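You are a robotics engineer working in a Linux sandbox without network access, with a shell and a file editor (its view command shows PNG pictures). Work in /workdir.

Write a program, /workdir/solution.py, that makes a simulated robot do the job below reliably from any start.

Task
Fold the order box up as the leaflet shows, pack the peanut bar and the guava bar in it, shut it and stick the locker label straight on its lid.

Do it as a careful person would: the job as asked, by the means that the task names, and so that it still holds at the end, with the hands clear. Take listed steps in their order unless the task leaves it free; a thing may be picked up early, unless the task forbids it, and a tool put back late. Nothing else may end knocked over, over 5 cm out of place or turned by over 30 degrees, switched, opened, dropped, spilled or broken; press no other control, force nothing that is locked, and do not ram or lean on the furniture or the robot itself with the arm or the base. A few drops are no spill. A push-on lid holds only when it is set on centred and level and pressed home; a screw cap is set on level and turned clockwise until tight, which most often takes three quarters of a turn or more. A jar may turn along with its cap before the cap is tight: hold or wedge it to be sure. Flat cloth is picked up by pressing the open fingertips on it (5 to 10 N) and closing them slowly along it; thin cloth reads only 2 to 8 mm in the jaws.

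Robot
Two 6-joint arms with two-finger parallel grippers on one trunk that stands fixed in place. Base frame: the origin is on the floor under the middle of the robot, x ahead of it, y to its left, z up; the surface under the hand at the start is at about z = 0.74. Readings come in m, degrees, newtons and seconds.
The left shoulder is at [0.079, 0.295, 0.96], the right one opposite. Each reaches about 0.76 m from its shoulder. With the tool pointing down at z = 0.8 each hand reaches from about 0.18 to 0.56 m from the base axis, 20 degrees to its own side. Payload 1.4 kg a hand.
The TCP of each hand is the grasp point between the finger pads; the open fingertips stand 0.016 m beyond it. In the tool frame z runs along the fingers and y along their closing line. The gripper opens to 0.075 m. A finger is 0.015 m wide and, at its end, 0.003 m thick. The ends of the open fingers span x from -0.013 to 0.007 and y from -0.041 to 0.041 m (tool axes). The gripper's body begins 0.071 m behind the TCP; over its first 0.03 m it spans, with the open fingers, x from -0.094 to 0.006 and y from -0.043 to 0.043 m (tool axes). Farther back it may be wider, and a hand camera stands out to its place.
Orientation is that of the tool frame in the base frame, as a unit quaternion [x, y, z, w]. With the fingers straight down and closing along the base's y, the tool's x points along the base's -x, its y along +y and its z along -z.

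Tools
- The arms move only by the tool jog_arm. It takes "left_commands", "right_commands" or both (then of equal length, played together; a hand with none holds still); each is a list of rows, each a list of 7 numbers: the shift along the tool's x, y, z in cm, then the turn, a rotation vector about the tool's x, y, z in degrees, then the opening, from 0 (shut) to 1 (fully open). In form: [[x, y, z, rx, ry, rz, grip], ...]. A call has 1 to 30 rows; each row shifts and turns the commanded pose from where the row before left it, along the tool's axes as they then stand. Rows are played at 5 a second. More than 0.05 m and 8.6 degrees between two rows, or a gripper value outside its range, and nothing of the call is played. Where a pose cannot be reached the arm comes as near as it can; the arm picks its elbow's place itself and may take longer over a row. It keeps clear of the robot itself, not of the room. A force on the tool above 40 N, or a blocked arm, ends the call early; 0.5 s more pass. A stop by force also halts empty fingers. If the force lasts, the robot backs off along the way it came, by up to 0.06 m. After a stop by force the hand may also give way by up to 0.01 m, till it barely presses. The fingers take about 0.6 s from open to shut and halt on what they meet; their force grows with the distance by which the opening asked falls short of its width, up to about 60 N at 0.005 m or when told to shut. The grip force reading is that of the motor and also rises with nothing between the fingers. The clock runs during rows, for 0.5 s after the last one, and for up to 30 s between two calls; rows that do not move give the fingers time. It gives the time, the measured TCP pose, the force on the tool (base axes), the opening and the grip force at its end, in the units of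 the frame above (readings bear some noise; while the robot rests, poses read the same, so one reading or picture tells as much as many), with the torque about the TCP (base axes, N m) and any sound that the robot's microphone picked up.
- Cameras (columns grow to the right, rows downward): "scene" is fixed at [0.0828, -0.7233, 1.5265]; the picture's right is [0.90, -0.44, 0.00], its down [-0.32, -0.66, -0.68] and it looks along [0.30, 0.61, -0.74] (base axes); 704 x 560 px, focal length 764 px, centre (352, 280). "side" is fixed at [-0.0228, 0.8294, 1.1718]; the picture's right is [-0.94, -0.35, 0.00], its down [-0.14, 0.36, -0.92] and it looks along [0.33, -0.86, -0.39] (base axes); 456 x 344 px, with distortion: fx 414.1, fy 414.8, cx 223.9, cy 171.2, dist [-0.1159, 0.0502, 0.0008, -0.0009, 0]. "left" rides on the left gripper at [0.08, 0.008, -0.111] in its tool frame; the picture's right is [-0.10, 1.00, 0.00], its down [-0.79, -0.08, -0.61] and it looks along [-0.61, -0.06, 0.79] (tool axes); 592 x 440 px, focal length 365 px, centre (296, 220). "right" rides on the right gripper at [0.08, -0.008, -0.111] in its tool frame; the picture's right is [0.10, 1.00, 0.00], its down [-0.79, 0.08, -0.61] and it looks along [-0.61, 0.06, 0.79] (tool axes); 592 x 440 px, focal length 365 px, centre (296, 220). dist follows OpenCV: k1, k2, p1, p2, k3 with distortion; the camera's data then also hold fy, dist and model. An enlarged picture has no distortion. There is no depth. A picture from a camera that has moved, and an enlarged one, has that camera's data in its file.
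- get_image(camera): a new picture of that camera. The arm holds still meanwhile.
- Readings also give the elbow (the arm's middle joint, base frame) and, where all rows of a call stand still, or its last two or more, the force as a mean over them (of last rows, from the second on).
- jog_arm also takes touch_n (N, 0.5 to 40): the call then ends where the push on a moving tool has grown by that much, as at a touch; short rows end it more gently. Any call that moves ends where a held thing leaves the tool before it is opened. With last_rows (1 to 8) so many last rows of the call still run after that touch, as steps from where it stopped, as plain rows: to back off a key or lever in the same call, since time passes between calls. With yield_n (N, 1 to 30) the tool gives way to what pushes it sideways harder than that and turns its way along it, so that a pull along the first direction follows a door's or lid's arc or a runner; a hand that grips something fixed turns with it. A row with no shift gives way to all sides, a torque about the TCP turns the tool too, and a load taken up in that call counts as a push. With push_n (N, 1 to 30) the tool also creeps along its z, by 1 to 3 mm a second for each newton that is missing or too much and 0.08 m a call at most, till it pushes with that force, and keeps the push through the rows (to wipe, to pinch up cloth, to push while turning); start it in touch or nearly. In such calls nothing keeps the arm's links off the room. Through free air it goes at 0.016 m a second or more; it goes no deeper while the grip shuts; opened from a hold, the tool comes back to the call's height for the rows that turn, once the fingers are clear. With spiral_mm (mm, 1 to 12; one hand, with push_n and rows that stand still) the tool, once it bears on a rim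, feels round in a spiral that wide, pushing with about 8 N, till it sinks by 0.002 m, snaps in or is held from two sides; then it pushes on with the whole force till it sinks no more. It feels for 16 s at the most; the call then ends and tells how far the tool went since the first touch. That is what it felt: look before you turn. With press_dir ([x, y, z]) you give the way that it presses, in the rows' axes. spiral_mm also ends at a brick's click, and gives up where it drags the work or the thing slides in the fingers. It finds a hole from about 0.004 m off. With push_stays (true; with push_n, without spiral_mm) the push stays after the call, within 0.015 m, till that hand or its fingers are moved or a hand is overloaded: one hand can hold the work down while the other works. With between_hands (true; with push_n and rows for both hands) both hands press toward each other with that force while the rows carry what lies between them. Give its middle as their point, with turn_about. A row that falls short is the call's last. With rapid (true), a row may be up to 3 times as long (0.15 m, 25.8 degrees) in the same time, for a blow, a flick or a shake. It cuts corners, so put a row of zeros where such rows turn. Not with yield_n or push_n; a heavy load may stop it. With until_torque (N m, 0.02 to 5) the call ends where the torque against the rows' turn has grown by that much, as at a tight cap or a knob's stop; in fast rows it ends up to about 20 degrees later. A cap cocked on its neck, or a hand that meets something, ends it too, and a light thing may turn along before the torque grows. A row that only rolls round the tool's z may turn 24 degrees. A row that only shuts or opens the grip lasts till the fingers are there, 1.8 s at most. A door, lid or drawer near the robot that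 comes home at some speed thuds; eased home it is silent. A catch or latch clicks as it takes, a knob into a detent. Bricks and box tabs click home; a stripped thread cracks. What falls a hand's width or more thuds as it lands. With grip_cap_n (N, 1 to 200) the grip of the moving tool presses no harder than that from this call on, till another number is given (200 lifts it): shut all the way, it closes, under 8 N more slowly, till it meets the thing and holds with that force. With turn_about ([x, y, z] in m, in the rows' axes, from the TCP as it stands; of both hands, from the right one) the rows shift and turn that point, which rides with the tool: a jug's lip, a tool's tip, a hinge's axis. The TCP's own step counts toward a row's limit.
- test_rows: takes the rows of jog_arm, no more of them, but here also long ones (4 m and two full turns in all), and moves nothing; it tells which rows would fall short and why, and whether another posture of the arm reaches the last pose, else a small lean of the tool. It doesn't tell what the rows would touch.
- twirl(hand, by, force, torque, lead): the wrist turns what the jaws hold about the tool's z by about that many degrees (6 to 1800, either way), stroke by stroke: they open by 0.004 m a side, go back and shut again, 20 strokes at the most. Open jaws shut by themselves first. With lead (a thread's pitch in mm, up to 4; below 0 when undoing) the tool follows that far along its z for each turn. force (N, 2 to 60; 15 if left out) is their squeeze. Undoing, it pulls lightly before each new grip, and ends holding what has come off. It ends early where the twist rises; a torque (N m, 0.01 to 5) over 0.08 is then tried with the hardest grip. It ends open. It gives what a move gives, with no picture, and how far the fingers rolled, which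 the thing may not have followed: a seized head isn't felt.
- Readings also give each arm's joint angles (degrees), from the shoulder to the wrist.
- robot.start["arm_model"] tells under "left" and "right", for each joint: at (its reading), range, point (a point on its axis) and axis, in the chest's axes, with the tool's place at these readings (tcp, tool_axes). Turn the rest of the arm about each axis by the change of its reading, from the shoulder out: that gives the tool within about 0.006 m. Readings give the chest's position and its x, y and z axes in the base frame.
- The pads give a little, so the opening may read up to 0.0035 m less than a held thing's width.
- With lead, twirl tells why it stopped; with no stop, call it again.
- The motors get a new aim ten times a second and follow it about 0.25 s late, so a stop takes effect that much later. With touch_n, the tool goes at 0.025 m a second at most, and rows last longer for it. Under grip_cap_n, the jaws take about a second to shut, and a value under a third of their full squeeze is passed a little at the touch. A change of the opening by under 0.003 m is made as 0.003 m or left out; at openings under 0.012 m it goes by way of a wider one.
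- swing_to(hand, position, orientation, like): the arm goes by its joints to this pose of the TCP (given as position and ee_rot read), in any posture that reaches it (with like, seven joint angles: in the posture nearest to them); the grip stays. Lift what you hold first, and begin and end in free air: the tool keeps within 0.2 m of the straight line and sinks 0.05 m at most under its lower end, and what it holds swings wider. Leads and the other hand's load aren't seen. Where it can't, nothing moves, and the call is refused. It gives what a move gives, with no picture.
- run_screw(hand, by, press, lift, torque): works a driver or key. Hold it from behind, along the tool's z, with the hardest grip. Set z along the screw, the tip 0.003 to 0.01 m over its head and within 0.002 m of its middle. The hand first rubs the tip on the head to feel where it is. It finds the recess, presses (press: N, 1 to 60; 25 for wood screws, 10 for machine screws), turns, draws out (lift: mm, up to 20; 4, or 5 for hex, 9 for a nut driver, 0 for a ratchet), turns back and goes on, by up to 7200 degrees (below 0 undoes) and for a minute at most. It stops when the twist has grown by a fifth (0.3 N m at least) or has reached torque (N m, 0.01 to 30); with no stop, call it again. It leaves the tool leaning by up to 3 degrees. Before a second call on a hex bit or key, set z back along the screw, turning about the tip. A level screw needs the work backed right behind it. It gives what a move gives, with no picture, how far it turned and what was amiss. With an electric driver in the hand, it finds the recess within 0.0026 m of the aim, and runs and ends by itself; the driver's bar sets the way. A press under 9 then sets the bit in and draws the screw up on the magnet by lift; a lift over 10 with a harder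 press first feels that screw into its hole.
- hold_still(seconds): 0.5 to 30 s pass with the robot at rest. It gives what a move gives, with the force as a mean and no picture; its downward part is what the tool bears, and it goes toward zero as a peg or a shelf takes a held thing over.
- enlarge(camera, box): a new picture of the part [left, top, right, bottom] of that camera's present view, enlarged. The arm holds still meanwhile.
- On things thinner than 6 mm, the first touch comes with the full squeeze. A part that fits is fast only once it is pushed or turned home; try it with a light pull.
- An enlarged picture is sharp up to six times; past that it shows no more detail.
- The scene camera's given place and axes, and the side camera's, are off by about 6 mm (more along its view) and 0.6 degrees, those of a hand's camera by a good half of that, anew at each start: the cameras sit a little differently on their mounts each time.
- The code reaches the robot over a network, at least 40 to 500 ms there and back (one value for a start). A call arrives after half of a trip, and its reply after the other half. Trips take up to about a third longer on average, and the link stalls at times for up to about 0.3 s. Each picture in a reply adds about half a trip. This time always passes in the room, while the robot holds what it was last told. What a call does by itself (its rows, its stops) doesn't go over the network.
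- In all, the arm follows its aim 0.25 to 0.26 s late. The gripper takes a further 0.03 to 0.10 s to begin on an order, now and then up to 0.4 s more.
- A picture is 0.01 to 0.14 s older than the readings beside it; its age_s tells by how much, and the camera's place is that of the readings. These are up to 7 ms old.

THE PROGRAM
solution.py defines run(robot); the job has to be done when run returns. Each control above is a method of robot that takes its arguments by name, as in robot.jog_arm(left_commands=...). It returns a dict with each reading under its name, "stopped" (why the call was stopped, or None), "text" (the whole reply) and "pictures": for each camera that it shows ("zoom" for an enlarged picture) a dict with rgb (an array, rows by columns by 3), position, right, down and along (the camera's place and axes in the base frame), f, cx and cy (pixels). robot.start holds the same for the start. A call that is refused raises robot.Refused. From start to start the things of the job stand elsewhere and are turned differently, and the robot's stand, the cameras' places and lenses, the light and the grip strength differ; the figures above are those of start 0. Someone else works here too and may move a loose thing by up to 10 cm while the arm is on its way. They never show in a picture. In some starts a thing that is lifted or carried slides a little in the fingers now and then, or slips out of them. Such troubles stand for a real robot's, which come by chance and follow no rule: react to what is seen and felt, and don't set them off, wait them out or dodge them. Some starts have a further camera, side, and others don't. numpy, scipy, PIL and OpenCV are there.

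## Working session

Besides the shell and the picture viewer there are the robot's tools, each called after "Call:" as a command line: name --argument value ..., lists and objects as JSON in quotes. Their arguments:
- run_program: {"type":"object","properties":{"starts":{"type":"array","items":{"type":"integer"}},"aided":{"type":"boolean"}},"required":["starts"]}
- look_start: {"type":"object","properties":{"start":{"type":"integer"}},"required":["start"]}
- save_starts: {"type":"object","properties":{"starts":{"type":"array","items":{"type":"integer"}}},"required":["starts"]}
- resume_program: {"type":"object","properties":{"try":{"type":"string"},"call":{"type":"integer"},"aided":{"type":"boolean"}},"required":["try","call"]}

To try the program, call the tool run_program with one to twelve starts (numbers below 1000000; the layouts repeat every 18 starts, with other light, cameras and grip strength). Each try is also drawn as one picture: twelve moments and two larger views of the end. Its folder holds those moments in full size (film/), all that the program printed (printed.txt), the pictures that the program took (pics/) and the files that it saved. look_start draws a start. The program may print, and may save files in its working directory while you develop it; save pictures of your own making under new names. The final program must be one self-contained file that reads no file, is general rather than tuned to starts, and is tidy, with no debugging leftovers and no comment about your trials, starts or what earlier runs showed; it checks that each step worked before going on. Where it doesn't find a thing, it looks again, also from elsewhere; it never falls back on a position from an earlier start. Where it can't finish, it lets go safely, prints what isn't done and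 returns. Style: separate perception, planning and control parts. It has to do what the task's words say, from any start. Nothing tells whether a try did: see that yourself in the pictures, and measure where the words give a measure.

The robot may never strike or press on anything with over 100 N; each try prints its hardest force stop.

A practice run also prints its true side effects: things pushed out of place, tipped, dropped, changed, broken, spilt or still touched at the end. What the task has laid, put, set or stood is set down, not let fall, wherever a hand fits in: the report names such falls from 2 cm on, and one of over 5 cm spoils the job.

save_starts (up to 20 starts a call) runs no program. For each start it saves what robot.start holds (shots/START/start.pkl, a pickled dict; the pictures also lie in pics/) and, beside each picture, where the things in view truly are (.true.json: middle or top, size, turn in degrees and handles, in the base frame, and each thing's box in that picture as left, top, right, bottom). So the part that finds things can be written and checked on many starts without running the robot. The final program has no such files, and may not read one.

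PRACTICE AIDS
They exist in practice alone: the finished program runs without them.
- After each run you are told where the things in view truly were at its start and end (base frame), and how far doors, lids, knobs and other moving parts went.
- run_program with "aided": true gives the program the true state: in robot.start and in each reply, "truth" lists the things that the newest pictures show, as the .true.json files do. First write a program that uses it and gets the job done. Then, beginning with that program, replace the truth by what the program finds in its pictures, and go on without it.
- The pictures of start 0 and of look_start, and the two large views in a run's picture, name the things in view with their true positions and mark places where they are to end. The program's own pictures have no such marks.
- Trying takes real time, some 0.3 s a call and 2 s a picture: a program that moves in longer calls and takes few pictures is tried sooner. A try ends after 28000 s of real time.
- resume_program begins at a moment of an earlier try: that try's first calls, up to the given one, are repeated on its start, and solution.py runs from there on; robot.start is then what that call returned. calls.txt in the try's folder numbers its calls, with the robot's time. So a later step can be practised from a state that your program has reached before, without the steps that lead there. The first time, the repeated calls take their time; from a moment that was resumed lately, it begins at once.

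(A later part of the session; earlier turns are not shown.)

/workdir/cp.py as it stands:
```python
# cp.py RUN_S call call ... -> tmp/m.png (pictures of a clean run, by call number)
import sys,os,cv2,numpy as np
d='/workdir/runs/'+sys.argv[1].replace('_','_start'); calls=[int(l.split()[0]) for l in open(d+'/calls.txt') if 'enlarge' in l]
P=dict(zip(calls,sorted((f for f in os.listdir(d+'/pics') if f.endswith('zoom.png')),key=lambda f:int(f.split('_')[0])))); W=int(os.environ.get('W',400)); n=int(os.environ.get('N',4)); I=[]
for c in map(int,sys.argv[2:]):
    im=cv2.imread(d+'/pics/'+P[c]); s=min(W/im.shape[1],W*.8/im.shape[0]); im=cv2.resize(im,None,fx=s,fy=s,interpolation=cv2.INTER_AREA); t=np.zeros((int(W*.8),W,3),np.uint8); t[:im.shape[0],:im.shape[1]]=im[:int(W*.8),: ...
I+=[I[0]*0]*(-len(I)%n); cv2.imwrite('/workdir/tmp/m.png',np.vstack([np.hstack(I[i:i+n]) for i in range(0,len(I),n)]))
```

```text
truly, at the start (base frame, m): order box middle [0.255, 0.04, 0.741], turned -97.0 degrees; peanut bar middle [0.293, 0.349, 0.748], turned -24.0 degrees; order box inside top [0.259, 0.039, 0.743], turned -97.0 degrees; guava bar middle [0.476, 0.243, 0.748], turned 57.0 degrees; locker label middle [0.448, -0.336, 0.815], turned -70.0 degrees; order box right outer wall middle [0.24, -0.082, 0.741], turned to -0.0 degrees (shut 90.0, open 0.0); order box left back ear middle [0.353, 0.143, 0.741], turned to 0.0 degrees (shut 90.0, open 0.0); order box right back ear middle [0.324, -0.085, 0.741], turned to 0.0 degrees (shut 90.0, open 0.0); order box left wall top middle [0.274, 0.193, 0.741], turned to 0.0 degrees (shut 90.0, open 0.0); order box right wall top middle [0.236, -0.114, 0.741], turned to 0.0 degrees (shut 90.0, open 0.0); order box left inner wall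 middle [0.278, 0.225, 0.741], turned to 0.0 degrees (shut 90.0, open 0.0); order box left outer wall middle [0.27, 0.161, 0.741], turned to -0.0 degrees (shut 90.0, open 0.0); order box right inner wall middle [0.232, -0.146, 0.741], turned to 0.0 degrees (shut 90.0, open 0.0); order box back wall middle [0.34, 0.029, 0.741], turned to -0.0 degrees (shut 90.0, open 0.0); order box right front ear middle [0.157, -0.064, 0.741], turned to -0.0 degrees (shut 90.0, open 0.0); order box left lid wing middle [0.437, 0.121, 0.741], turned to 0.0 degrees (shut 90.0, open 0.0)
truly, at the end (base frame, m): order box middle [0.387, 0.038, 0.741], turned -62.0 degrees; peanut bar middle [0.409, 0.011, 0.751], turned -62.0 degrees; order box inside top [0.391, 0.04, 0.743], turned -62.0 degrees; guava bar middle [0.375, 0.069, 0.751], turned 118.0 degrees; locker label middle [0.39, 0.041, 0.799], turned -63.0 degrees; label feeder middle [0.504, -0.316, 0.777], turned -70.0 degrees; order box right wall top middle [0.429, -0.042, 0.8], turned to 89.2 degrees (shut 90.0, open 0.0); order box left wall top middle [0.345, 0.118, 0.8], turned to 87.3 degrees (shut 90.0, open 0.0); order box right front ear middle [0.401, -0.057, 0.769], turned to 89.5 degrees (shut 90.0, open 0.0); order box left back ear middle [0.373, 0.132, 0.769], turned to 89.5 degrees (shut 90.0, open 0.0); order box right outer wall middle [0.431, -0.045, 0.771], turned to 89.5 degrees (shut 90.0, open 0.0); order box left outer wall middle [0.344, 0.121, 0.771], turned to 89.5 degrees (shut 90.0, open 0.0); order box right inner wall middle [0.427, -0.038, 0.771], turned to 90.1 degrees (shut 90.0, open 0.0); order box right lid wing middle [0.424, -0.032, 0.776], turned to 95.9 degrees (shut 90.0, open 0.0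); order box left inner wall middle [0.347, 0.115, 0.771], turned to 92.0 degrees (shut 90.0, open 0.0); order box left lid wing middle [0.35, 0.11, 0.776], turned to 93.4 degrees (shut 90.0, open 0.0)
truly, parts that move: order box right outer wall turns from 90 (shut) to 0 (open) degrees: -0 at the start, -0 to 90.5 on the way, 89.5 at the end; order box left back ear turns from 90 (shut) to 0 (open) degrees: 0 at the start, -29.8 to 153.9 on the way, 89.5 at the end; order box right back ear turns from 90 (shut) to 0 (open) degrees: 0 at the start, -29.8 to 155.3 on the way, 89.5 at the end; order box left wall top turns from 90 (shut) to 0 (open) degrees: 0 at the start, -0.1 to 94.2 on the way, 87.3 at the end; order box right wall top turns from 90 (shut) to 0 (open) degrees: 0 at the start, -0.2 to 98.6 on the way, 89.2 at the end; order box left inner wall turns from 90 (shut) to 0 (open) degrees: 0 at the start, 0 to 109.7 on the way, 92 at the end; order box left outer wall turns from 90 (shut) to 0 (open) degrees: -0 at the start, -0 to 90.5 on the way, 89.5 at the end; order box right inner wall turns from 90 (shut) to 0 (open) degrees: 0 at the start, 0 to 110.2 on the way, 90.1 at the end

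start 225: the program ran to its end; ended at 1382 s after 787 calls; force stops 0; side effects: none; picture: runs/132_start225/film.png
truly, at the start (base frame, m): order box middle [0.279, 0.074, 0.741], turned -80.0 degrees; peanut bar middle [0.357, 0.291, 0.748], turned 128.0 degrees; order box inside top [0.283, 0.074, 0.743], turned -80.0 degrees; guava bar middle [0.491, 0.35, 0.748], turned -134.0 degrees; locker label middle [0.355, -0.359, 0.815], turned -107.0 degrees; order box right outer wall middle [0.302, -0.047, 0.741], turned to -0.0 degrees (shut 90.0, open 0.0); order box right front ear middle [0.218, -0.054, 0.741], turned to -0.0 degrees (shut 90.0, open 0.0); order box right wall top middle [0.308, -0.079, 0.741], turned to 0.0 degrees (shut 90.0, open 0.0); order box right inner wall middle [0.313, -0.11, 0.741], turned to 0.0 degrees (shut 90.0, open 0.0); order box front wall middle [0.196, 0.058, 0.741], turned to 0.0 degrees (shut 90.0, open 0.0); order box right back ear middle [0.383, -0.024, 0.741], turned to 0.0 degrees (shut 90.0, open 0.0); order box back wall middle [0.364, 0.089, 0.741], turned to -0.0 degrees (shut 90.0, open 0.0); order box left inner wall middle [0.246, 0.257, 0.741], turned to 0.0 degrees (shut 90.0, open 0.0); order box left wall top middle [0.251, 0.226, 0.741], turned to 0.0 degrees (shut 90.0, open 0.0); order box left back ear middle [0.341, 0.202, 0.741], turned to 0.0 degrees (shut 90.0, open 0.0); order box left outer wall middle [0.257, 0.194, 0.741], turned to -0.0 degrees (shut 90.0, open 0.0)
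truly, at the end (base frame, m): order box middle [0.391, 0.034, 0.741], turned -90.0 degrees; peanut bar middle [0.394, 0.004, 0.751], turned 89.0 degrees; order box inside top [0.395, 0.034, 0.743], turned -90.0 degrees; guava bar middle [0.396, 0.066, 0.751], turned -91.0 degrees; locker label middle [0.39, 0.035, 0.799], turned -90.0 degrees; label feeder middle [0.412, -0.376, 0.777], turned -107.0 degrees; order box left wall top middle [0.391, 0.125, 0.8], turned to 86.8 degrees (shut 90.0, open 0.0); order box left front ear middle [0.359, 0.125, 0.77], turned to 89.5 degrees (shut 90.0, open 0.0); order box left outer wall middle [0.391, 0.128, 0.771], turned to 89.5 degrees (shut 90.0, open 0.0); order box left inner wall middle [0.391, 0.121, 0.771], turned to 92.5 degrees (shut 90.0, open 0.0); order box left lid wing middle [0.392, 0.114, 0.776], turned to 96.7 degrees (shut 90.0, open 0.0); order box left back ear middle [0.422, 0.124, 0.769], turned to 89.5 degrees (shut 90.0, open 0.0); order box right wall top middle [0.39, -0.056, 0.8], turned to 89.2 degrees (shut 90.0, open 0.0); order box right front ear middle [0.358, -0.056, 0.77], turned to 89.5 degrees (shut 90.0, open 0.0); order box right outer wall middle [0.39, -0.059, 0.771], turned to 89.5 degrees (shut 90.0, open 0.0); order box right inner wall middle [0.39, -0.052, 0.771], turned to 90.1 degrees (shut 90.0, open 0.0)
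truly, parts that move: order box right outer wall turns from 90 (shut) to 0 (open) degrees: -0 at the start, -0 to 90.5 on the way, 89.5 at the end; order box right front ear turns from 90 (shut) to 0 (open) degrees: -0 at the start, -36.8 to 153.4 on the way, 89.5 at the end; order box right wall top turns from 90 (shut) to 0 (open) degrees: 0 at the start, -0.3 to 91.8 on the way, 89.2 at the end; order box right inner wall turns from 90 (shut) to 0 (open) degrees: 0 at the start, 0 to 110.4 on the way, 90.1 at the end; order box front wall turns from 90 (shut) to 0 (open) degrees: 0 at the start, 0 to 148.9 on the way, 89.2 at the end; order box right back ear turns from 90 (shut) to 0 (open) degrees: 0 at the start, -27.8 to 154.4 on the way, 89.5 at the end; order box back wall turns from 90 (shut) to 0 (open) degrees: -0 at the start, -0 to 147.9 on the way, 91.2 at the end; order box left inner wall turns from 90 (shut) to 0 (open) degrees: 0 at the start, 0 to 109.4 on the way, 92.5 at the end

start 226: the program ran to its end; ended at 1409 s after 916 calls; force stops 0; side effects: none; picture: runs/132_start226/film.png
truly, at the start (base frame, m): order box middle [0.33, 0.119, 0.741], turned -85.0 degrees; peanut bar middle [0.372, 0.364, 0.748], turned -136.0 degrees; order box inside top [0.334, 0.12, 0.743], turned -85.0 degrees; guava bar middle [0.349, 0.477, 0.748], turned -62.0 degrees; locker label middle [0.383, -0.28, 0.815], turned -60.0 degrees; order box right front ear middle [0.255, -0.002, 0.742], turned to 0.0 degrees (shut 90.0, open 0.0); order box right outer wall middle [0.34, -0.003, 0.742], turned to 0.0 degrees (shut 90.0, open 0.0); order box right wall top middle [0.343, -0.035, 0.742], turned to 0.0 degrees (shut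 90.0, open 0.0); order box right inner wall middle [0.345, -0.067, 0.742], turned to 0.0 degrees (shut 90.0, open 0.0); order box left inner wall middle [0.314, 0.305, 0.742], turned to 0.0 degrees (shut 90.0, open 0.0); order box front wall middle [0.245, 0.112, 0.742], turned to 0.0 degrees (shut 90.0, open 0.0); order box left wall top middle [0.316, 0.274, 0.742], turned to 0.0 degrees (shut 90.0, open 0.0); order box right back ear middle [0.423, 0.012, 0.741], turned to 0.0 degrees (shut 90.0, open 0.0); order box left outer wall middle [0.319, 0.241, 0.742], turned to -0.0 degrees (shut 90.0, open 0.0); order box left back ear middle [0.404, 0.241, 0.742], turned to 0.0 degrees (shut 90.0, open 0.0); order box back wall middle [0.415, 0.127, 0.741], turned to 0.0 degrees (shut 90.0, open 0.0)
truly, at the end (base frame, m): order box middle [0.383, 0.106, 0.741], turned -60.0 degrees; peanut bar middle [0.403, 0.079, 0.751], turned -60.0 degrees; order box inside top [0.387, 0.108, 0.743], turned -60.0 degrees; guava bar middle [0.368, 0.133, 0.751], turned -60.0 degrees; locker label middle [0.384, 0.109, 0.799], turned -60.0 degrees; label feeder middle [0.435, -0.249, 0.777], turned -60.0 degrees; order box left wall top middle [0.338, 0.184, 0.8], turned to 86.3 degrees (shut 90.0, open 0.0); order box left back ear middle [0.365, 0.2, 0.769], turned to 89.5 degrees (shut 90.0, open 0.0); order box left outer wall middle [0.336, 0.187, 0.771], turned to 89.5 degrees (shut 90.0, open 0.0); order box left inner wall middle [0.34, 0.181, 0.771], turned to 92.9 degrees (shut 90.0, open 0.0); order box left lid wing middle [0.343, 0.176, 0.776], turned to 95.0 degrees (shut 90.0, open 0.0); order box left front ear middle [0.31, 0.168, 0.77], turned to 89.5 degrees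 (shut 90.0, open 0.0); order box lid middle [0.384, 0.106, 0.797], turned to 91.2 degrees (shut 90.0, open 0.0); order box back wall middle [0.432, 0.134, 0.771], turned to 91.2 degrees (shut 90.0, open 0.0); order box tuck flap middle [0.337, 0.079, 0.769], turned to 88.4 degrees (shut 90.0, open 0.0); order box front wall middle [0.334, 0.077, 0.77], turned to 89.2 degrees (shut 90.0, open 0.0)
truly, parts that move: order box right front ear turns from 90 (shut) to 0 (open) degrees: 0 at the start, -34 to 157.1 on the way, 89.5 at the end; order box right outer wall turns from 90 (shut) to 0 (open) degrees: 0 at the start, 0 to 90.5 on the way, 89.5 at the end; order box right wall top turns from 90 (shut) to 0 (open) degrees: 0 at the start, 0 to 97.2 on the way, 89.4 at the end; order box right inner wall turns from 90 (shut) to 0 (open) degrees: 0 at the start, 0 to 109.5 on the way, 89.8 at the end; order box left inner wall turns from 90 (shut) to 0 (open) degrees: 0 at the start, -0.1 to 110.5 on the way, 92.9 at the end; order box front wall turns from 90 (shut) to 0 (open) degrees: 0 at the start, 0 to 148.2 on the way, 89.2 at the end; order box left wall top turns from 90 (shut) to 0 (open) degrees: 0 at the start, -0.2 to 89.6 on the way, 86.3 at the end; order box right back ear turns from 90 (shut) to 0 (open) degrees: 0 at the start, -28.9 to 159.5 on the way, 89.5 at the end

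start 227: the program ran to its end; ended at 1646 s after 932 calls; force stops 0; side effects: none; picture: runs/132_start227/film.png
truly, at the start (base frame, m): order box middle [0.448, 0.087, 0.741], turned -124.0 degrees; peanut bar middle [0.548, 0.399, 0.748], turned 54.0 degrees; order box inside top [0.452, 0.085, 0.743], turned -124.0 degrees; guava bar middle [0.569, 0.546, 0.748], turned -37.0 degrees; locker label middle [0.376, -0.263, 0.815], turned -78.0 degrees; order box right inner wall middle [0.344, -0.068, 0.741], turned to 0.0 degrees (shut 90.0, open 0.0); order box right wall top middle [0.362, -0.041, 0.741], turned to 0.0 degrees (shut 90.0, open 0.0); order box right front ear middle [0.314, 0.039, 0.741], turned to -0.0 degrees (shut 90.0, open 0.0); order box right outer wall middle [0.38, -0.014, 0.741], turned to -0.0 degrees (shut 90.0, open 0.0); order box right back ear middle [0.454, -0.055, 0.741], turned to 0.0 degrees (shut 90.0, open 0.0); order box front wall middle [0.377, 0.135, 0.741], turned to 0.0 degrees (shut 90.0, open 0.0); label feeder middle [0.435, -0.251, 0.777], turned -78.0 degrees; order box back wall middle [0.519, 0.04, 0.741], turned to -0.0 degrees (shut 90.0, open 0.0); order box right lid wing middle [0.532, -0.093, 0.741], turned to 0.0 degrees (shut 90.0, open 0.0); order box lid middle [0.589, -0.007, 0.741], turned to -0.0 degrees (shut 90.0, open 0.0); order box left front ear middle [0.442, 0.23, 0.741], turned to -0.0 degrees (shut 90.0, open 0.0)
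truly, at the end (base frame, m): order box middle [0.379, 0.1, 0.741], turned -56.0 degrees; peanut bar middle [0.393, 0.073, 0.751], turned 124.0 degrees; order box inside top [0.382, 0.102, 0.743], turned -56.0 degrees; guava bar middle [0.355, 0.126, 0.751], turned -56.0 degrees; locker label middle [0.376, -0.263, 0.815], turned -78.0 degrees; order box left lid wing middle [0.346, 0.175, 0.843], turned to 92.6 degrees (shut 90.0, open 0.0); label feeder middle [0.435, -0.251, 0.777], turned -78.0 degrees; order box left wall top middle [0.329, 0.175, 0.8], turned to 87.9 degrees (shut 90.0, open 0.0); order box left back ear middle [0.355, 0.192, 0.769], turned to 89.5 degrees (shut 90.0, open 0.0); order box left outer wall middle [0.327, 0.178, 0.771], turned to 89.5 degrees (shut 90.0, open 0.0); order box left inner wall middle [0.331, 0.172, 0.771], turned to 91.3 degrees (shut 90.0, open 0.0); order box tuck flap middle [0.372, 0.096, 0.915], turned to 31.2 degrees (shut 90.0, open 0.0); order box lid middle [0.407, 0.119, 0.85], turned to 21.7 degrees (shut 90.0, open 0.0); order box left front ear middle [0.303, 0.158, 0.769], turned to 89.5 degrees (shut 90.0, open 0.0); order box back wall middle [0.426, 0.131, 0.771], turned to 91.3 degrees (shut 90.0, open 0.0); order box front wall middle [0.332, 0.069, 0.77], turned to 90.0 degrees (shut 90.0, open 0.0)
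truly, parts that move: order box right inner wall turns from 90 (shut) to 0 (open) degrees: 0 at the start, 0 to 103.4 on the way, 86.8 at the end; order box right wall top turns from 90 (shut) to 0 (open) degrees: 0 at the start, 0 to 99 on the way, 92.5 at the end; order box right front ear turns from 90 (shut) to 0 (open) degrees: -0 at the start, -27.9 to 157.2 on the way, 89.5 at the end; order box right outer wall turns from 90 (shut) to 0 (open) degrees: -0 at the start, -0 to 90.4 on the way, 89.5 at the end; order box right back ear turns from 90 (shut) to 0 (open) degrees: 0 at the start, -29.4 to 144.6 on the way, 89.5 at the end; order box front wall turns from 90 (shut) to 0 (open) degrees: 0 at the start, 0 to 146.8 on the way, 90 at the end; order box back wall turns from 90 (shut) to 0 (open) degrees: -0 at the start, -0 to 148.4 on the way, 91.3 at the end; order box right lid wing turns from 90 (shut) to 0 (open) degrees: 0 at the start, 0 to 159.4 on the way, 95 at the end
Stopped at 'shutting the lid': the tuck flap isn't bent far enough. Not done: shutting the lid, laying the label, pressing the label on.
```

```bash
cd /workdir; awk '$1>=770' runs/132_start216/calls.txt | awk '{printf "%s:%s:%s ", $1,$2,substr($4,1,3)}'
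```

```text
770:1523.7:enl 771:1524.3:enl 772:1525.6:jog 773:1527.4:jog 774:1529.9:jog 775:1535.0:jog 776:1535.3:enl 777:1535.9:enl 778:1536.5:enl 779:1537.1:enl 780:1543.5:jog 781:1546.4:jog 782:1546.8:enl 783:1547.3:enl 784:1547.9:enl 785:1548.5:enl 786:1550.0:jog 787:1550.4:enl 788:1551.0:enl 789:1551.5:enl 790:1552.1:enl 791:1553.6:jog 792:1554.0:enl 793:1554.6:enl 794:1555.2:enl 795:1555.8:enl 796:1556.4:enl 797:1556.9:enl 798:1557.6:enl 799:1558.1:enl 800:1558.7:enl 801:1559.3:enl 802:1559.9:enl 803:1560.4:enl 804:1561.8:jog 805:1563.5:jog 806:1566.0:jog 807:1567.2:jog 808:1569.0:jog 809:1571.7:jog 810:1574.6:jog 811:1580.6:jog 812:1580.9:enl 813:1581.5:enl 814:1582.1:enl 815:1582.6:enl 816:1589.1:jog 817:1592.0:jog 818:1592.4:enl 819:1593.0:enl 820:1593.5:enl 821:1594.1:enl 822:1595.6:jog 823:1596.0:enl 824:1596.6:enl 825:1597.2:enl 826:1597.8:enl 827:1604.1:jog 828:1606.8:jog 829:1607.2:enl 830:1607.8:enl 831:1608.3:enl 832:1608.9:enl 833:1609.5:enl 834:1610.1:enl 835:1610.7:enl 836:1611.3:enl 837:1611.8:enl 838:1612.5:enl 839:1613.0:enl 840:1613.5:enl 841:1615.3:jog 842:1616.5:swi 843:1617.8:jog 844:1618.9:jog 845:1620.6:jog 846:1622.2:jog 847:1623.4:jog 848:1625.3:jog 849:1626.4:jog 850:1628.9:jog 851:1635.0:jog 852:1636.3:jog 853:1642.2:jog 
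```

```bash
cd /workdir && sed -n '/^def tuck_folds/,/^def wing_folds/p' src/f1_moves.py src/f2_moves.py; sed -n '/^def lid_shuts/,$p' src/f2_moves.py
```

```text
def tuck_folds(world, goal):
    """Ways to pinch the tuck flap of the upright lid and bend it forward; the upper finger alone then presses
    it on. All the while the hand pushes down along the lid, so that the box and the lid's own crease stay as they are."""
    leaning = {"lid": -3.0}
    upright, hinge, moves, start = Hinge(world, "tuck"), Hinge(world, "tuck", **leaning), [], world.angles["tuck"]
    for side, flip, slant, along in product(SIDES, (1, -1), (15, 30, 45), (0, 20, 40)):
        finger = OuterFinger(hinge, 53.4, -SIGN[side] * along, flip, -SIGN[side] * slant)

        def pressing(angle, force, **more):
            tilt, overlap, opening, back = (np.interp(angle, [100, goal], ends) for ends in ((16, 22), (19, 24), (20, 32), (0.1, 0.4)))
            step = finger.under(angle, tilt, overlap, opening, pace=0.005, **more)
            return replace(step, push=force * (back * world.box[:3, 0] - Z))

        grip = Step(pose(astride(upright, start, flip, finger.slant), upright.point(finger.along, 39, start)))
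        steps = [Step(drawn_back(grip.tip, 0.05), 0.04), Step(grip.tip, 0.04, exact=True), grip, grip]
        folds = carried(world, "tuck", grip, [{"tuck": a, **leaning} for a in span(start, 80, 21)[1:]])
        steps += [replace(step, push=-7 * Z) for step in [grip] + folds]
        steps += [pressing(105, 6, tracked=True), pressing(goal, 5.5, dwell=3.0, tracked=True), pressing(95, 1.5), pressing(70, 0)]
        steps += [replace(steps[-1], tip=drawn_back(shifted(steps[-1].tip, 0.008 * Z), by)) for by in (0.0, 0.05)]
        moves.append(Move(side, steps, (slant / 60) ** 2, (flip, slant, along)))
    return moves


WEDGED = 126  # with the tuck flap bent this far the wedge doesn't slip, and the flap keeps the spring that holds the lid shut


@dataclass
class Wedge:
    """A hand astride the ridge between the lid and its bent tuck flap, leaning to its own side by the slant."""
    world: World
    side: str
    slant: float
    radius: float  # mm from the ridge to where the front finger bears on the flap

    def facing(self, lean):
        """The hand's orientation, leaning toward the box's front, and the way from its front finger to its rear one."""
        mirror = SIGN[self.side]
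        R = self.world.box[:3, :3] @ rot(Y, -lean) @ hand(-90 * mirror, (0, self.slant * mirror))
        return R, mirror * R[:, 1]

    def on(self, name, beyond, state):
        """The point of a panel's outside that lies this many mm beyond the ridge, and the way into the panel there."""
        frame = self.world.frames(**state)[name]
        return apply(frame, np.array([223.6 + beyond, SIGN[self.side] * 28, -1.5]) * MM), frame[:3, 2]

    def step(self, lid, tuck, spare=0.0, push=0.0, clear=0.0, **more):
        """The front finger bears on the tuck flap; the rear one keeps the spare mm from the lid."""
        state, lean, radius = {"lid": lid, "tuck": tuck}, max(lid - 38, 0), self.radius - 4 * (tuck < WEDGED)
        (R, rearward), (front, _), (ridge, inward) = self.facing(lean), self.on("tuck", radius, state), self.on("lid", 0, state)
        opening = min((ridge - front) @ inward / (rearward @ inward) + spare * MM, WIDEST)
        push = push * self.world.box[:3, :3] @ [sin(lean / 2), 0, -cos(lean / 2)]
        return Step(pose(R, front + rearward * opening / 2 + clear * MM * Z), opening, push, state, 0.005, **more)

    def bending(self, lid, tuck, spare, push):
        """The front finger pushes the tuck flap toward the lid's crease, so that the lid stays as it is."""
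        return replace(self.step(lid, tuck, spare, tracked=True), push=-push * Hinge(self.world, "lid").ray(1.1 * lid + 8))

    def pressing(self, lid, push, lean=-4.0, opening=0.064, clear=0.0, **more):
        """The rear finger bears on the lid."""
        state, (R, rearward) = {"lid": lid, "tuck": 90.0 + (90 - lid) / 2}, self.facing(lean)
        return Step(pose(R, self.on("lid", -42, state)[0] - opening / 2 * rearward + clear * MM * Z), opening, -push * Z, state, 0.005, **more)

    def home(self):
        """The steps that press the lid home and leave it."""
        return [self.pressing(81, 3.5), self.pressing(90, 4), self.pressing(91, 10, dwell=SETTING), self.pressing(90, 0), self.pressing(90, 0, clear=50)]


def lid_shuts(world):
    """Ways to shut the lid: one finger bends the tuck flap far in, the other closes on the lid behind
    it, and the two carry that wedge down until the flap is inside the front wall. The rear finger
    then presses the lid home."""
    moves, lid, tuck = [], max(world.angles["lid"], 0.0), world.angles["tuck"]
    for wedge in (Wedge(world, side, slant, 33 + lid / 8) for side, slant in product(SIDES, (15, 25, 35))):
        steps = [wedge.step(lid, tuck, 25, clear=35), wedge.step(lid, tuck, 25, clear=15, exact=True)]
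        steps += [wedge.bending(1.1 * lid, *way) for way in ((tuck + 15, 15, 2.5), (110, 4, 4), (WEDGED, 0, 3.5))]
        steps[-1].check = True
        steps += [wedge.step(down, WEDGED, 0, np.interp(down, [15, 50], [2.0, 1.0]), tracked=True) for down in span(min(lid + 16, 60), 72, 19)]
        steps[-1].check = True
        steps += [wedge.pressing(76, 3.5, 20, 0.041), wedge.pressing(78, 3.5, 6, 0.048), *wedge.home()]
        moves.append(Move(wedge.side, steps, abs(wedge.slant - 25) / 30, wedge.slant))
    return moves


def lid_presses(world):
    """Ways to press home a lid whose tuck flap is already inside the front wall."""
    wedges, lid = [Wedge(world, side, 25, 33) for side in SIDES], world.angles["lid"]
    return [Move(wedge.side, [wedge.pressing(lid, 0, clear=30), wedge.pressing(lid, 0, clear=5), *wedge.home()]) for wedge in wedges]


PINCH = np.array([-0.009, 0.0, 0.0])  # where the fingers meet on the label
HANGING_STRIP = turn_about(PINCH, Y, 35) @ inv(STRIP_TO_LABEL)  # and about where its coloured strip then droops to


def label_grip(angle, flip, slant):
    """In the label's frame, the tip pose that pinches its near edge by the faces, with the hand raised by the angle."""
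    return pose(rot(Y, angle - 90) @ hand(-90 * flip, (0, slant)), PINCH)


def lid_middle(world):
    return pose(world.box[:3, :3], apply(world.frames()["lid"], [0.1689, 0, -CARD / 2]))


def on_lower_finger(tip, opening, **more):
    """The step at which the lower of the two open fingers is where the shut ones are in this pose."""
    return Step(shifted(tip, opening / 2 * tip[:3, 1] * np.sign(tip[2, 1])), opening, **more)


def label_takes(world, label):
    """Ways to get a finger under the part of the label that stands out from the feeder, to pinch it
    and to peel it off; each ends in the pose in which that grip lays it on the lid."""
    moves = []
    for side, way in product(SIDES, product((40, 48, 56), (1, -1), (0, -15, -30, 15, 30))):
        grip, wide = label_grip(*way), 29 / cos(way[0])

        def at(x, z, opening=0.0, **more):
            return on_lower_finger(label @ shifted(grip, np.array([x, 0, z]) * MM), opening * MM, **more)

        steps = [at(-35, 25, wide), at(-26, -19, wide), at(0, -19, wide, exact=True), at(0, -9, wide * 0.55, pace=0.004),
                 at(0, -4, 10, pace=0.003), at(0, -4, 10), at(1, -1, 0), at(1, -1, squeeze=25.0), at(0, 14, pace=0.003),
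                 at(-10, 45, pace=0.004, check=True), Step(shifted(lid_middle(world) @ grip, 0.05 * Z)), Step(lid_middle(world) @ grip)]
        moves.append(Move(side, steps, ((way[0] - 35) / 18) ** 2 + (way[2] / 30) ** 2, way))
    return moves


def label_laying(world, side, held):
    """The steps that lay down a label whose strip has this pose in the hand: its far edge comes first, and the
    rest is turned down about that. Then those that draw the lower finger out from under it."""
    lid, tip = lid_middle(world), pose(HANGING_STRIP[:3, :3]) @ inv(held)
    (x, y, z), R = tip[:3, 3], tip[:3, :3]
    length, droop = np.hypot(x, z) + 0.005, np.degrees(np.arctan2(z, -x))
    arc = [lid @ pose(R, (0.023 - length * cos(angle), y, length * sin(angle))) for angle in np.linspace(droop, 5, 4)]
    out = shifted(arc[-1], -0.028 * unit(arc[-1][:3, 2] * [1, 1, 0] + lid[:3, 0]))
    return Move(side, [Step(shifted(arc[0], 0.025 * Z)), Step(shifted(arc[0], 0.012 * Z), exact=True),
                       *(Step(tip, pace=0.003) for tip in arc), Step(arc[-1], push=-2 * Z, check=True),
                       on_lower_finger(arc[-1], 0.01), on_lower_finger(arc[-1], 0.01, squeeze=FULL_GRIP),
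                       on_lower_finger(out, 0.01, pace=0.003), on_lower_finger(drawn_back(out, 0.03), 0.01)])


def label_holds(world, side):
    """Ways to press the label's far part on the lid while the other hand still has its near edge."""
    moves, lid = [], lid_middle(world)
    for heading, ahead, out in product((-120, -90, -60, -30, 0), (0, 12, 24), (25, 40, 52)):
        tip = lid @ standing(hand(SIGN[side] * heading, (ahead, SIGN[side] * out)), np.array([0.012, SIGN[side] * 0.024, 0]))
        steps = [Step(drawn_back(tip, 0.045)), Step(shifted(tip, 0.008 * Z), exact=True), Step(tip, pace=0.003), Step(tip, push=-6 * Z)]
        moves.append(Move(side, steps, (out / 80) ** 2, (heading, ahead, out)))
    return moves


def label_presses(world):
    """Ways to press the label on all over, from its middle outward, with both fingertips."""
    moves, lid = [], lid_middle(world)
    for side, lean in product(SIDES, (0, -12, -24)):
        steps = []
        for opening, row in product((0.008, 0.027, 0.046, 0.064), (0.0, 0.015, -0.015)):
            tip = lid @ standing(hand(0, (lean, 0)), row * X)
            above = Step(shifted(tip, 0.008 * Z), opening)
            steps += [replace(above, exact=not steps), Step(tip, opening, pace=0.004), *[Step(tip, opening, -7 * Z)] * 3, above, above]
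        moves.append(Move(side, [Step(shifted(steps[0].tip, 0.03 * Z))] + steps, (lean / 16) ** 2, lean))
    return moves
def lid_shuts(world):
    """Ways to shut the lid: one finger bends the tuck flap far in, the other closes on the lid behind
    it, and the two carry that wedge down until the flap is inside the front wall. The rear finger
    then presses the lid home."""
    moves, lid, tuck = [], max(world.angles["lid"], 0.0), world.angles["tuck"]
    for wedge in (Wedge(world, side, slant, 33 + lid / 8) for side, slant in product(SIDES, (15, 25, 35))):
        steps = [wedge.step(lid, tuck, 25, clear=35), wedge.step(lid, tuck, 25, clear=15, exact=True)]
        steps += [wedge.bending(1.1 * lid, *way) for way in ((tuck + 15, 15, 2.5), (110, 4, 4), (WEDGED, 0, 3.5))]
        steps[-1].check = True
        steps += [wedge.step(down, WEDGED, 0, np.interp(down, [15, 50], [2.0, 1.0]), tracked=True) for down in span(min(lid + 16, 60), 72, 19)]
        steps[-1].check = True
        steps += [wedge.pressing(76, 3.5, 20, 0.041), wedge.pressing(78, 3.5, 6, 0.048), *wedge.home()]
        moves.append(Move(wedge.side, steps, abs(wedge.slant - 25) / 30, wedge.slant))
    return moves


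def lid_presses(world):
    """Ways to press home a lid whose tuck flap is already inside the front wall."""
    wedges, lid = [Wedge(world, side, 25, 33) for side in SIDES], world.angles["lid"]
    return [Move(wedge.side, [wedge.pressing(lid, 0, clear=30), wedge.pressing(lid, 0, clear=5), *wedge.home()]) for wedge in wedges]


PINCH = np.array([-0.009, 0.0, 0.0])  # where the fingers meet on the label
HANGING_STRIP = turn_about(PINCH, Y, 35) @ inv(STRIP_TO_LABEL)  # and about where its coloured strip then droops to


def label_grip(angle, flip, slant):
    """In the label's frame, the tip pose that pinches its near edge by the faces, with the hand raised by the angle."""
    return pose(rot(Y, angle - 90) @ hand(-90 * flip, (0, slant)), PINCH)


def lid_middle(world):
    return pose(world.box[:3, :3], apply(world.frames()["lid"], [0.1689, 0, -CARD / 2]))


def on_lower_finger(tip, opening, **more):
    """The step at which the lower of the two open fingers is where the shut ones are in this pose."""
    return Step(shifted(tip, opening / 2 * tip[:3, 1] * np.sign(tip[2, 1])), opening, **more)


def label_takes(world, label):
    """Ways to get a finger under the part of the label that stands out from the feeder, to pinch it
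    and to peel it off; each ends in the pose in which that grip lays it on the lid."""
    moves = []
    for side, way in product(SIDES, product((40, 48, 56), (1, -1), (0, -15, -30, 15, 30))):
        grip, wide = label_grip(*way), 29 / cos(way[0])

        def at(x, z, opening=0.0, **more):
            return on_lower_finger(label @ shifted(grip, np.array([x, 0, z]) * MM), opening * MM, **more)

        steps = [at(-35, 25, wide), at(-26, -19, wide), at(0, -19, wide, exact=True), at(0, -9, wide * 0.55, pace=0.004),
                 at(0, -4, 10, pace=0.003), at(0, -4, 10), at(1, -1, 0), at(1, -1, squeeze=25.0), at(0, 14, pace=0.003),
                 at(-10, 45, pace=0.004, check=True), Step(shifted(lid_middle(world) @ grip, 0.05 * Z)), Step(lid_middle(world) @ grip)]
        moves.append(Move(side, steps, ((way[0] - 35) / 18) ** 2 + (way[2] / 30) ** 2, way))
    return moves


def label_laying(world, side, held):
    """The steps that lay down a label whose strip has this pose in the hand: its far edge comes first, and the
    rest is turned down about that. Then those that draw the lower finger out from under it."""
    lid, tip = lid_middle(world), pose(HANGING_STRIP[:3, :3]) @ inv(held)
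    (x, y, z), R = tip[:3, 3], tip[:3, :3]
    length, droop = np.hypot(x, z) + 0.005, np.degrees(np.arctan2(z, -x))
    arc = [lid @ pose(R, (0.023 - length * cos(angle), y, length * sin(angle))) for angle in np.linspace(droop, 5, 4)]
    out = shifted(arc[-1], -0.028 * unit(arc[-1][:3, 2] * [1, 1, 0] + lid[:3, 0]))
    return Move(side, [Step(shifted(arc[0], 0.025 * Z)), Step(shifted(arc[0], 0.012 * Z), exact=True),
                       *(Step(tip, pace=0.003) for tip in arc), Step(arc[-1], push=-2 * Z, check=True),
                       on_lower_finger(arc[-1], 0.01), on_lower_finger(arc[-1], 0.01, squeeze=FULL_GRIP),
                       on_lower_finger(out, 0.01, pace=0.003), on_lower_finger(drawn_back(out, 0.03), 0.01)])


def label_holds(world, side):
    """Ways to press the label's far part on the lid while the other hand still has its near edge."""
    moves, lid = [], lid_middle(world)
    for heading, ahead, out in product((-120, -90, -60, -30, 0), (0, 12, 24), (25, 40, 52)):
        tip = lid @ standing(hand(SIGN[side] * heading, (ahead, SIGN[side] * out)), np.array([0.012, SIGN[side] * 0.024, 0]))
        steps = [Step(drawn_back(tip, 0.045)), Step(shifted(tip, 0.008 * Z), exact=True), Step(tip, pace=0.003), Step(tip, push=-6 * Z)]
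        moves.append(Move(side, steps, (out / 80) ** 2, (heading, ahead, out)))
    return moves


def label_presses(world):
    """Ways to press the label on all over, from its middle outward, with both fingertips."""
    moves, lid = [], lid_middle(world)
    for side, lean in product(SIDES, (0, -12, -24)):
        steps = []
        for opening, row in product((0.008, 0.027, 0.046, 0.064), (0.0, 0.015, -0.015)):
            tip = lid @ standing(hand(0, (lean, 0)), row * X)
            above = Step(shifted(tip, 0.008 * Z), opening)
            steps += [replace(above, exact=not steps), Step(tip, opening, pace=0.004), *[Step(tip, opening, -7 * Z)] * 3, above, above]
        moves.append(Move(side, [Step(shifted(steps[0].tip, 0.03 * Z))] + steps, (lean / 16) ** 2, lean))
    return moves
```

```bash
cd /workdir && awk '$1>=735 && $1<=775' runs/132_start216/calls.txt | awk '{printf "%s:%s:%s ", $1,$2,substr($4,1,3)}'; echo; sed -n '/def held_strip/,/^    def [a-z_]*(self.*):$/p' src/g2_eyes.py; sed -n '/def label_on/,/^$/p' src/g2_eyes.py
```

```text
735:1477.9:jog 736:1483.0:jog 737:1483.3:enl 738:1483.9:enl 739:1484.5:enl 740:1485.0:enl 741:1491.4:jog 742:1494.4:jog 743:1494.7:enl 744:1495.3:enl 745:1495.9:enl 746:1496.5:enl 747:1498.5:jog 748:1498.8:enl 749:1499.4:enl 750:1499.9:enl 751:1500.5:enl 752:1502.0:jog 753:1502.4:enl 754:1503.0:enl 755:1503.6:enl 756:1504.2:enl 757:1504.7:enl 758:1505.3:enl 759:1506.0:enl 760:1506.5:enl 761:1507.1:enl 762:1507.7:enl 763:1508.3:enl 764:1508.8:enl 765:1515.0:jog 766:1520.9:jog 767:1521.2:enl 768:1521.9:enl 769:1523.3:jog 770:1523.7:enl 771:1524.3:enl 772:1525.6:jog 773:1527.4:jog 774:1529.9:jog 775:1535.0:jog 
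    def held_strip(self, guess, move):
        """The pose of the label's strip in the hand that is about to make this move, which the other hand
        comes to look at; None if it isn't there."""
        for _ in range(3):
            with suppress(Failure):
                overview = self.hands.planner.best_beside(self._overviews(guess[:3, 3], guess[:3, 2]), (), move, 0.06)
                if overview.cost < 6:
                    self.hands.travel(overview.side, overview.steps[0].tip, WIDEST)
            strip = fit_strip([self.view(camera, around(guess[:3, 3], 0.07)) for camera in (*self.fixed, *SIDES)], guess)
            if strip is not None:
                return strip
        return None

    def label_on(self, place):
    def label_on(self, place):
        """The pose of the label if it is seen to lie about there, else None."""
        for camera in in_turn(self.fixed, SIDES, self._from_above([place[:3, 3]] * 2)):
            label = self.spot(camera, "label", place, place[2, 3])
            if label is not None and gap(label, place)[0] < 0.04:
                return label
        return None
```

```bash
cd /workdir && awk '$1>=675 && $1<=735' runs/132_start216/calls.txt | awk '{printf "%s:%s:%s ", $1,$2,substr($4,1,3)}'
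```

```text
675:1372.1:enl 676:1372.6:enl 677:1373.2:enl 678:1373.8:enl 679:1376.3:jog 680:1378.4:jog 681:1380.6:jog 682:1382.7:jog 683:1383.1:enl 684:1383.7:enl 685:1384.3:enl 686:1384.8:enl 687:1388.9:jog 688:1398.8:hol 689:1402.3:jog 690:1405.4:jog 691:1405.8:enl 692:1406.5:enl 693:1407.1:enl 694:1407.6:enl 695:1416.0:jog 696:1416.3:enl 697:1419.7:jog 698:1422.7:jog 699:1424.4:jog 700:1428.2:jog 701:1433.8:jog 702:1436.9:jog 703:1437.3:enl 704:1437.9:enl 705:1438.5:enl 706:1439.0:enl 707:1445.3:jog 708:1448.1:jog 709:1448.5:enl 710:1449.1:enl 711:1449.7:enl 712:1450.4:enl 713:1451.9:jog 714:1452.3:enl 715:1452.9:enl 716:1453.5:enl 717:1454.0:enl 718:1454.6:enl 719:1455.2:enl 720:1455.8:enl 721:1456.4:enl 722:1457.0:enl 723:1457.5:enl 724:1458.1:enl 725:1458.6:enl 726:1464.8:jog 727:1469.0:jog 728:1469.4:enl 729:1470.1:enl 730:1471.6:jog 731:1471.9:enl 732:1472.5:enl 733:1473.8:jog 734:1475.4:jog 735:1477.9:jog 
```

```bash
cd /workdir && W=330 N=4 python3 cp.py 132_216 696 703 704 705 706 709 711 712 728 729 731 732
```

```text
(no output)
```

View /workdir/tmp/m.png

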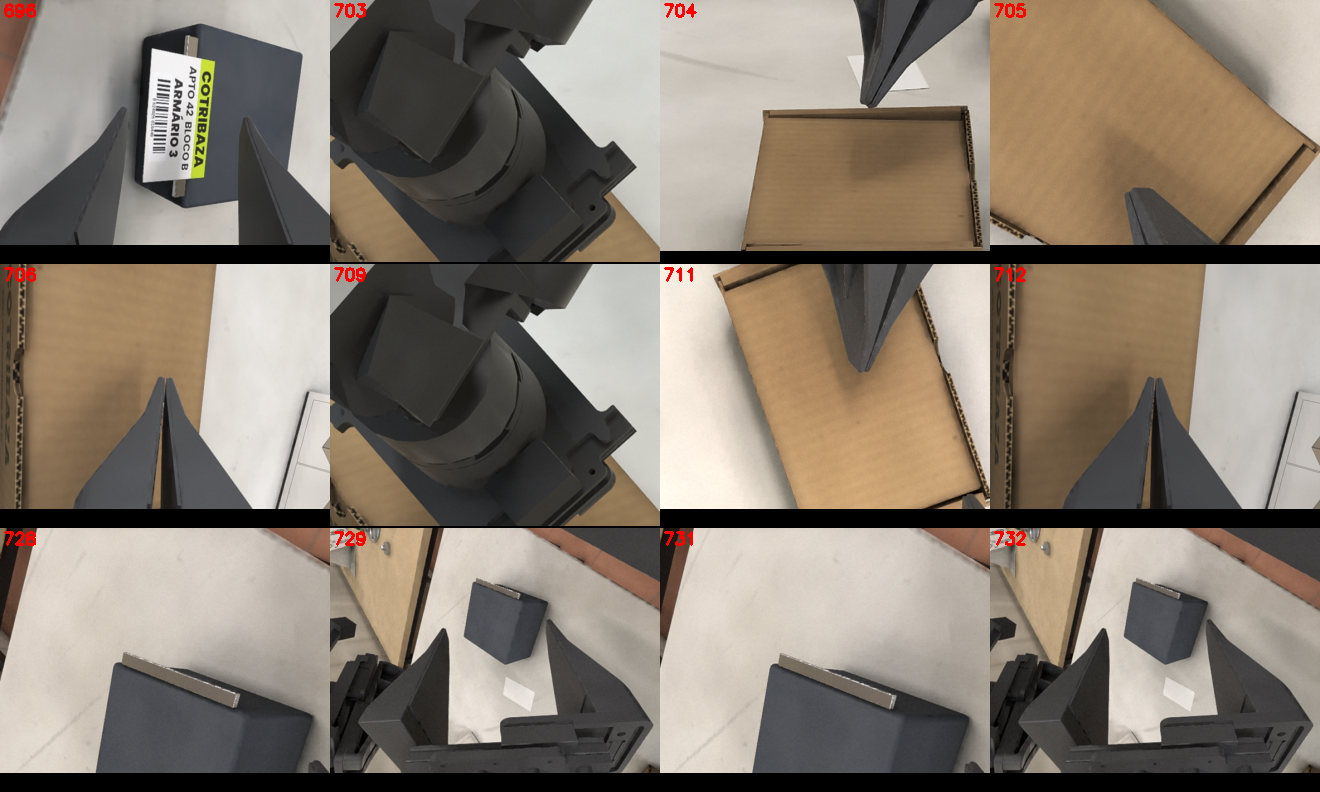

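```bash
cd /workdir && awk '$1>=640' runs/132_start227/calls.txt | awk '{k=substr($4,1,3); if(k==p){printf ""} else {printf " %s:%s", $1,k}; p=k}'
```

```text
 640:jog 641:enl 649:jog 650:enl 653:jog 657:hol 658:jog 659:swi 660:jog 662:enl 666:jog 667:enl 670:jog 674:swi 675:jog 676:enl 679:jog 689:hol 690:jog 697:enl 701:jog 702:enl 705:jog 712:enl 716:jog 717:enl 720:jog 724:enl 727:jog 737:hol 738:jog 745:enl 753:jog 754:enl 757:jog 762:enl 765:jog 770:hol 771:jog 778:enl 782:jog 783:enl 786:jog 794:enl 798:jog 799:enl 802:jog 806:enl 810:jog 815:enl 819:jog 820:enl 823:jog 831:enl 835:jog 836:enl 839:jog 843:enl 847:jog 852:enl 856:jog 857:enl 860:jog 869:enl 873:jog 874:enl 877:jog 881:enl 885:jog 890:enl 898:jog 899:enl 902:jog 912:enl 916:jog 917:enl 920:jog 924:enl 928:jog
```

```bash
cd /workdir && W=330 N=4 python3 cp.py 132_227 779 799 800 801 806 807 808 809 815 816 843 844 881 882 924 925
```

```text
(no output)
```

View /workdir/tmp/m.png

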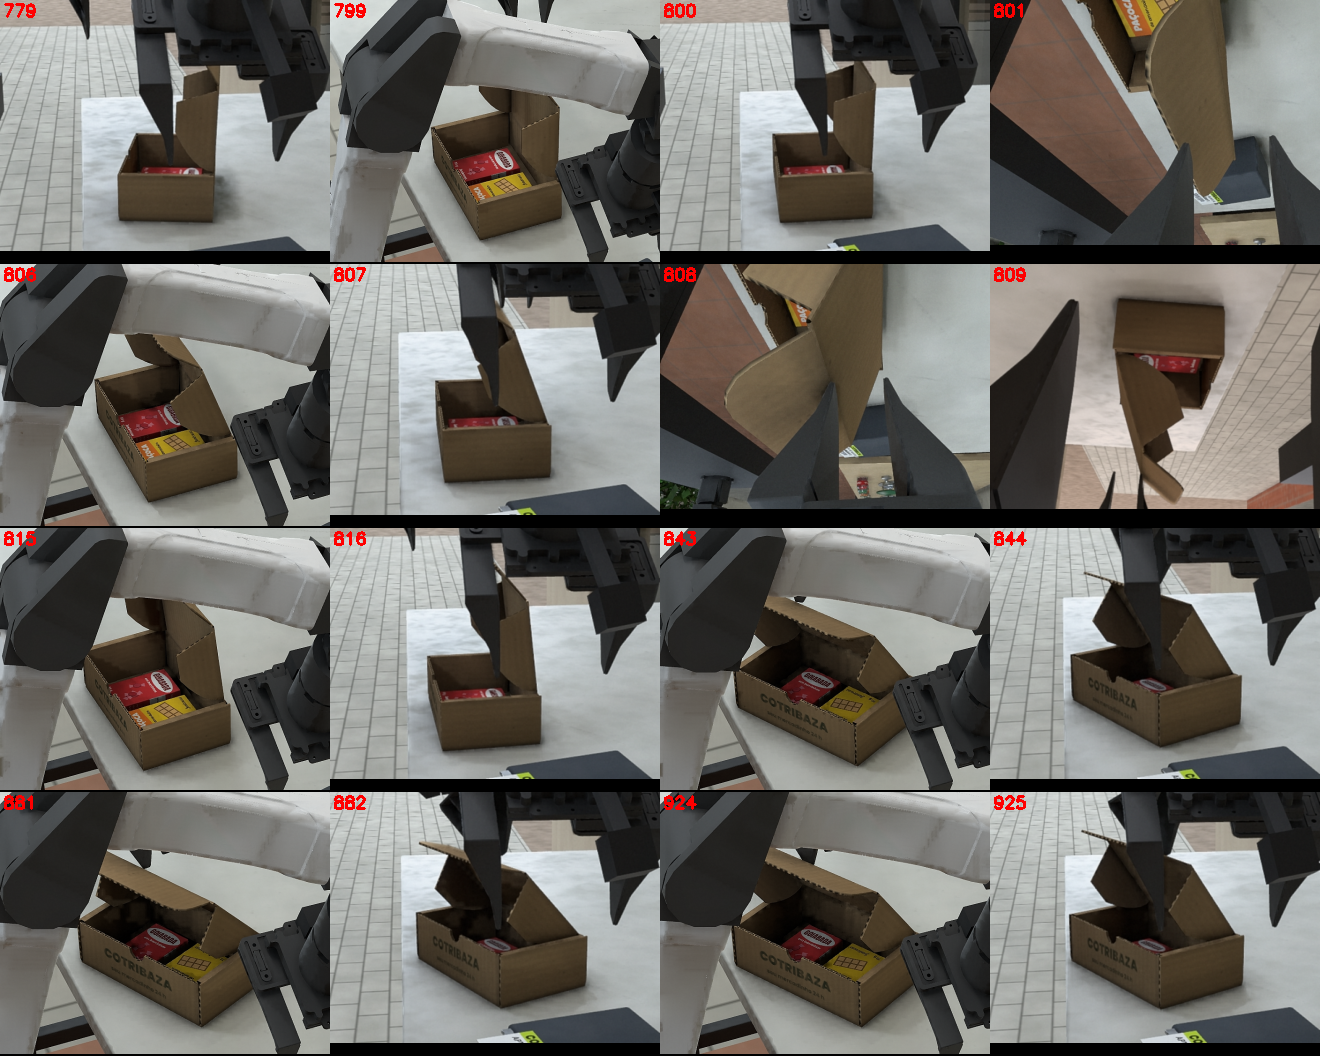

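```bash
cd /workdir && W=330 N=4 python3 cp.py 132_227 650 651 652 662 663 664 665 676 677 697 698 699
```

```text
(no output)
```

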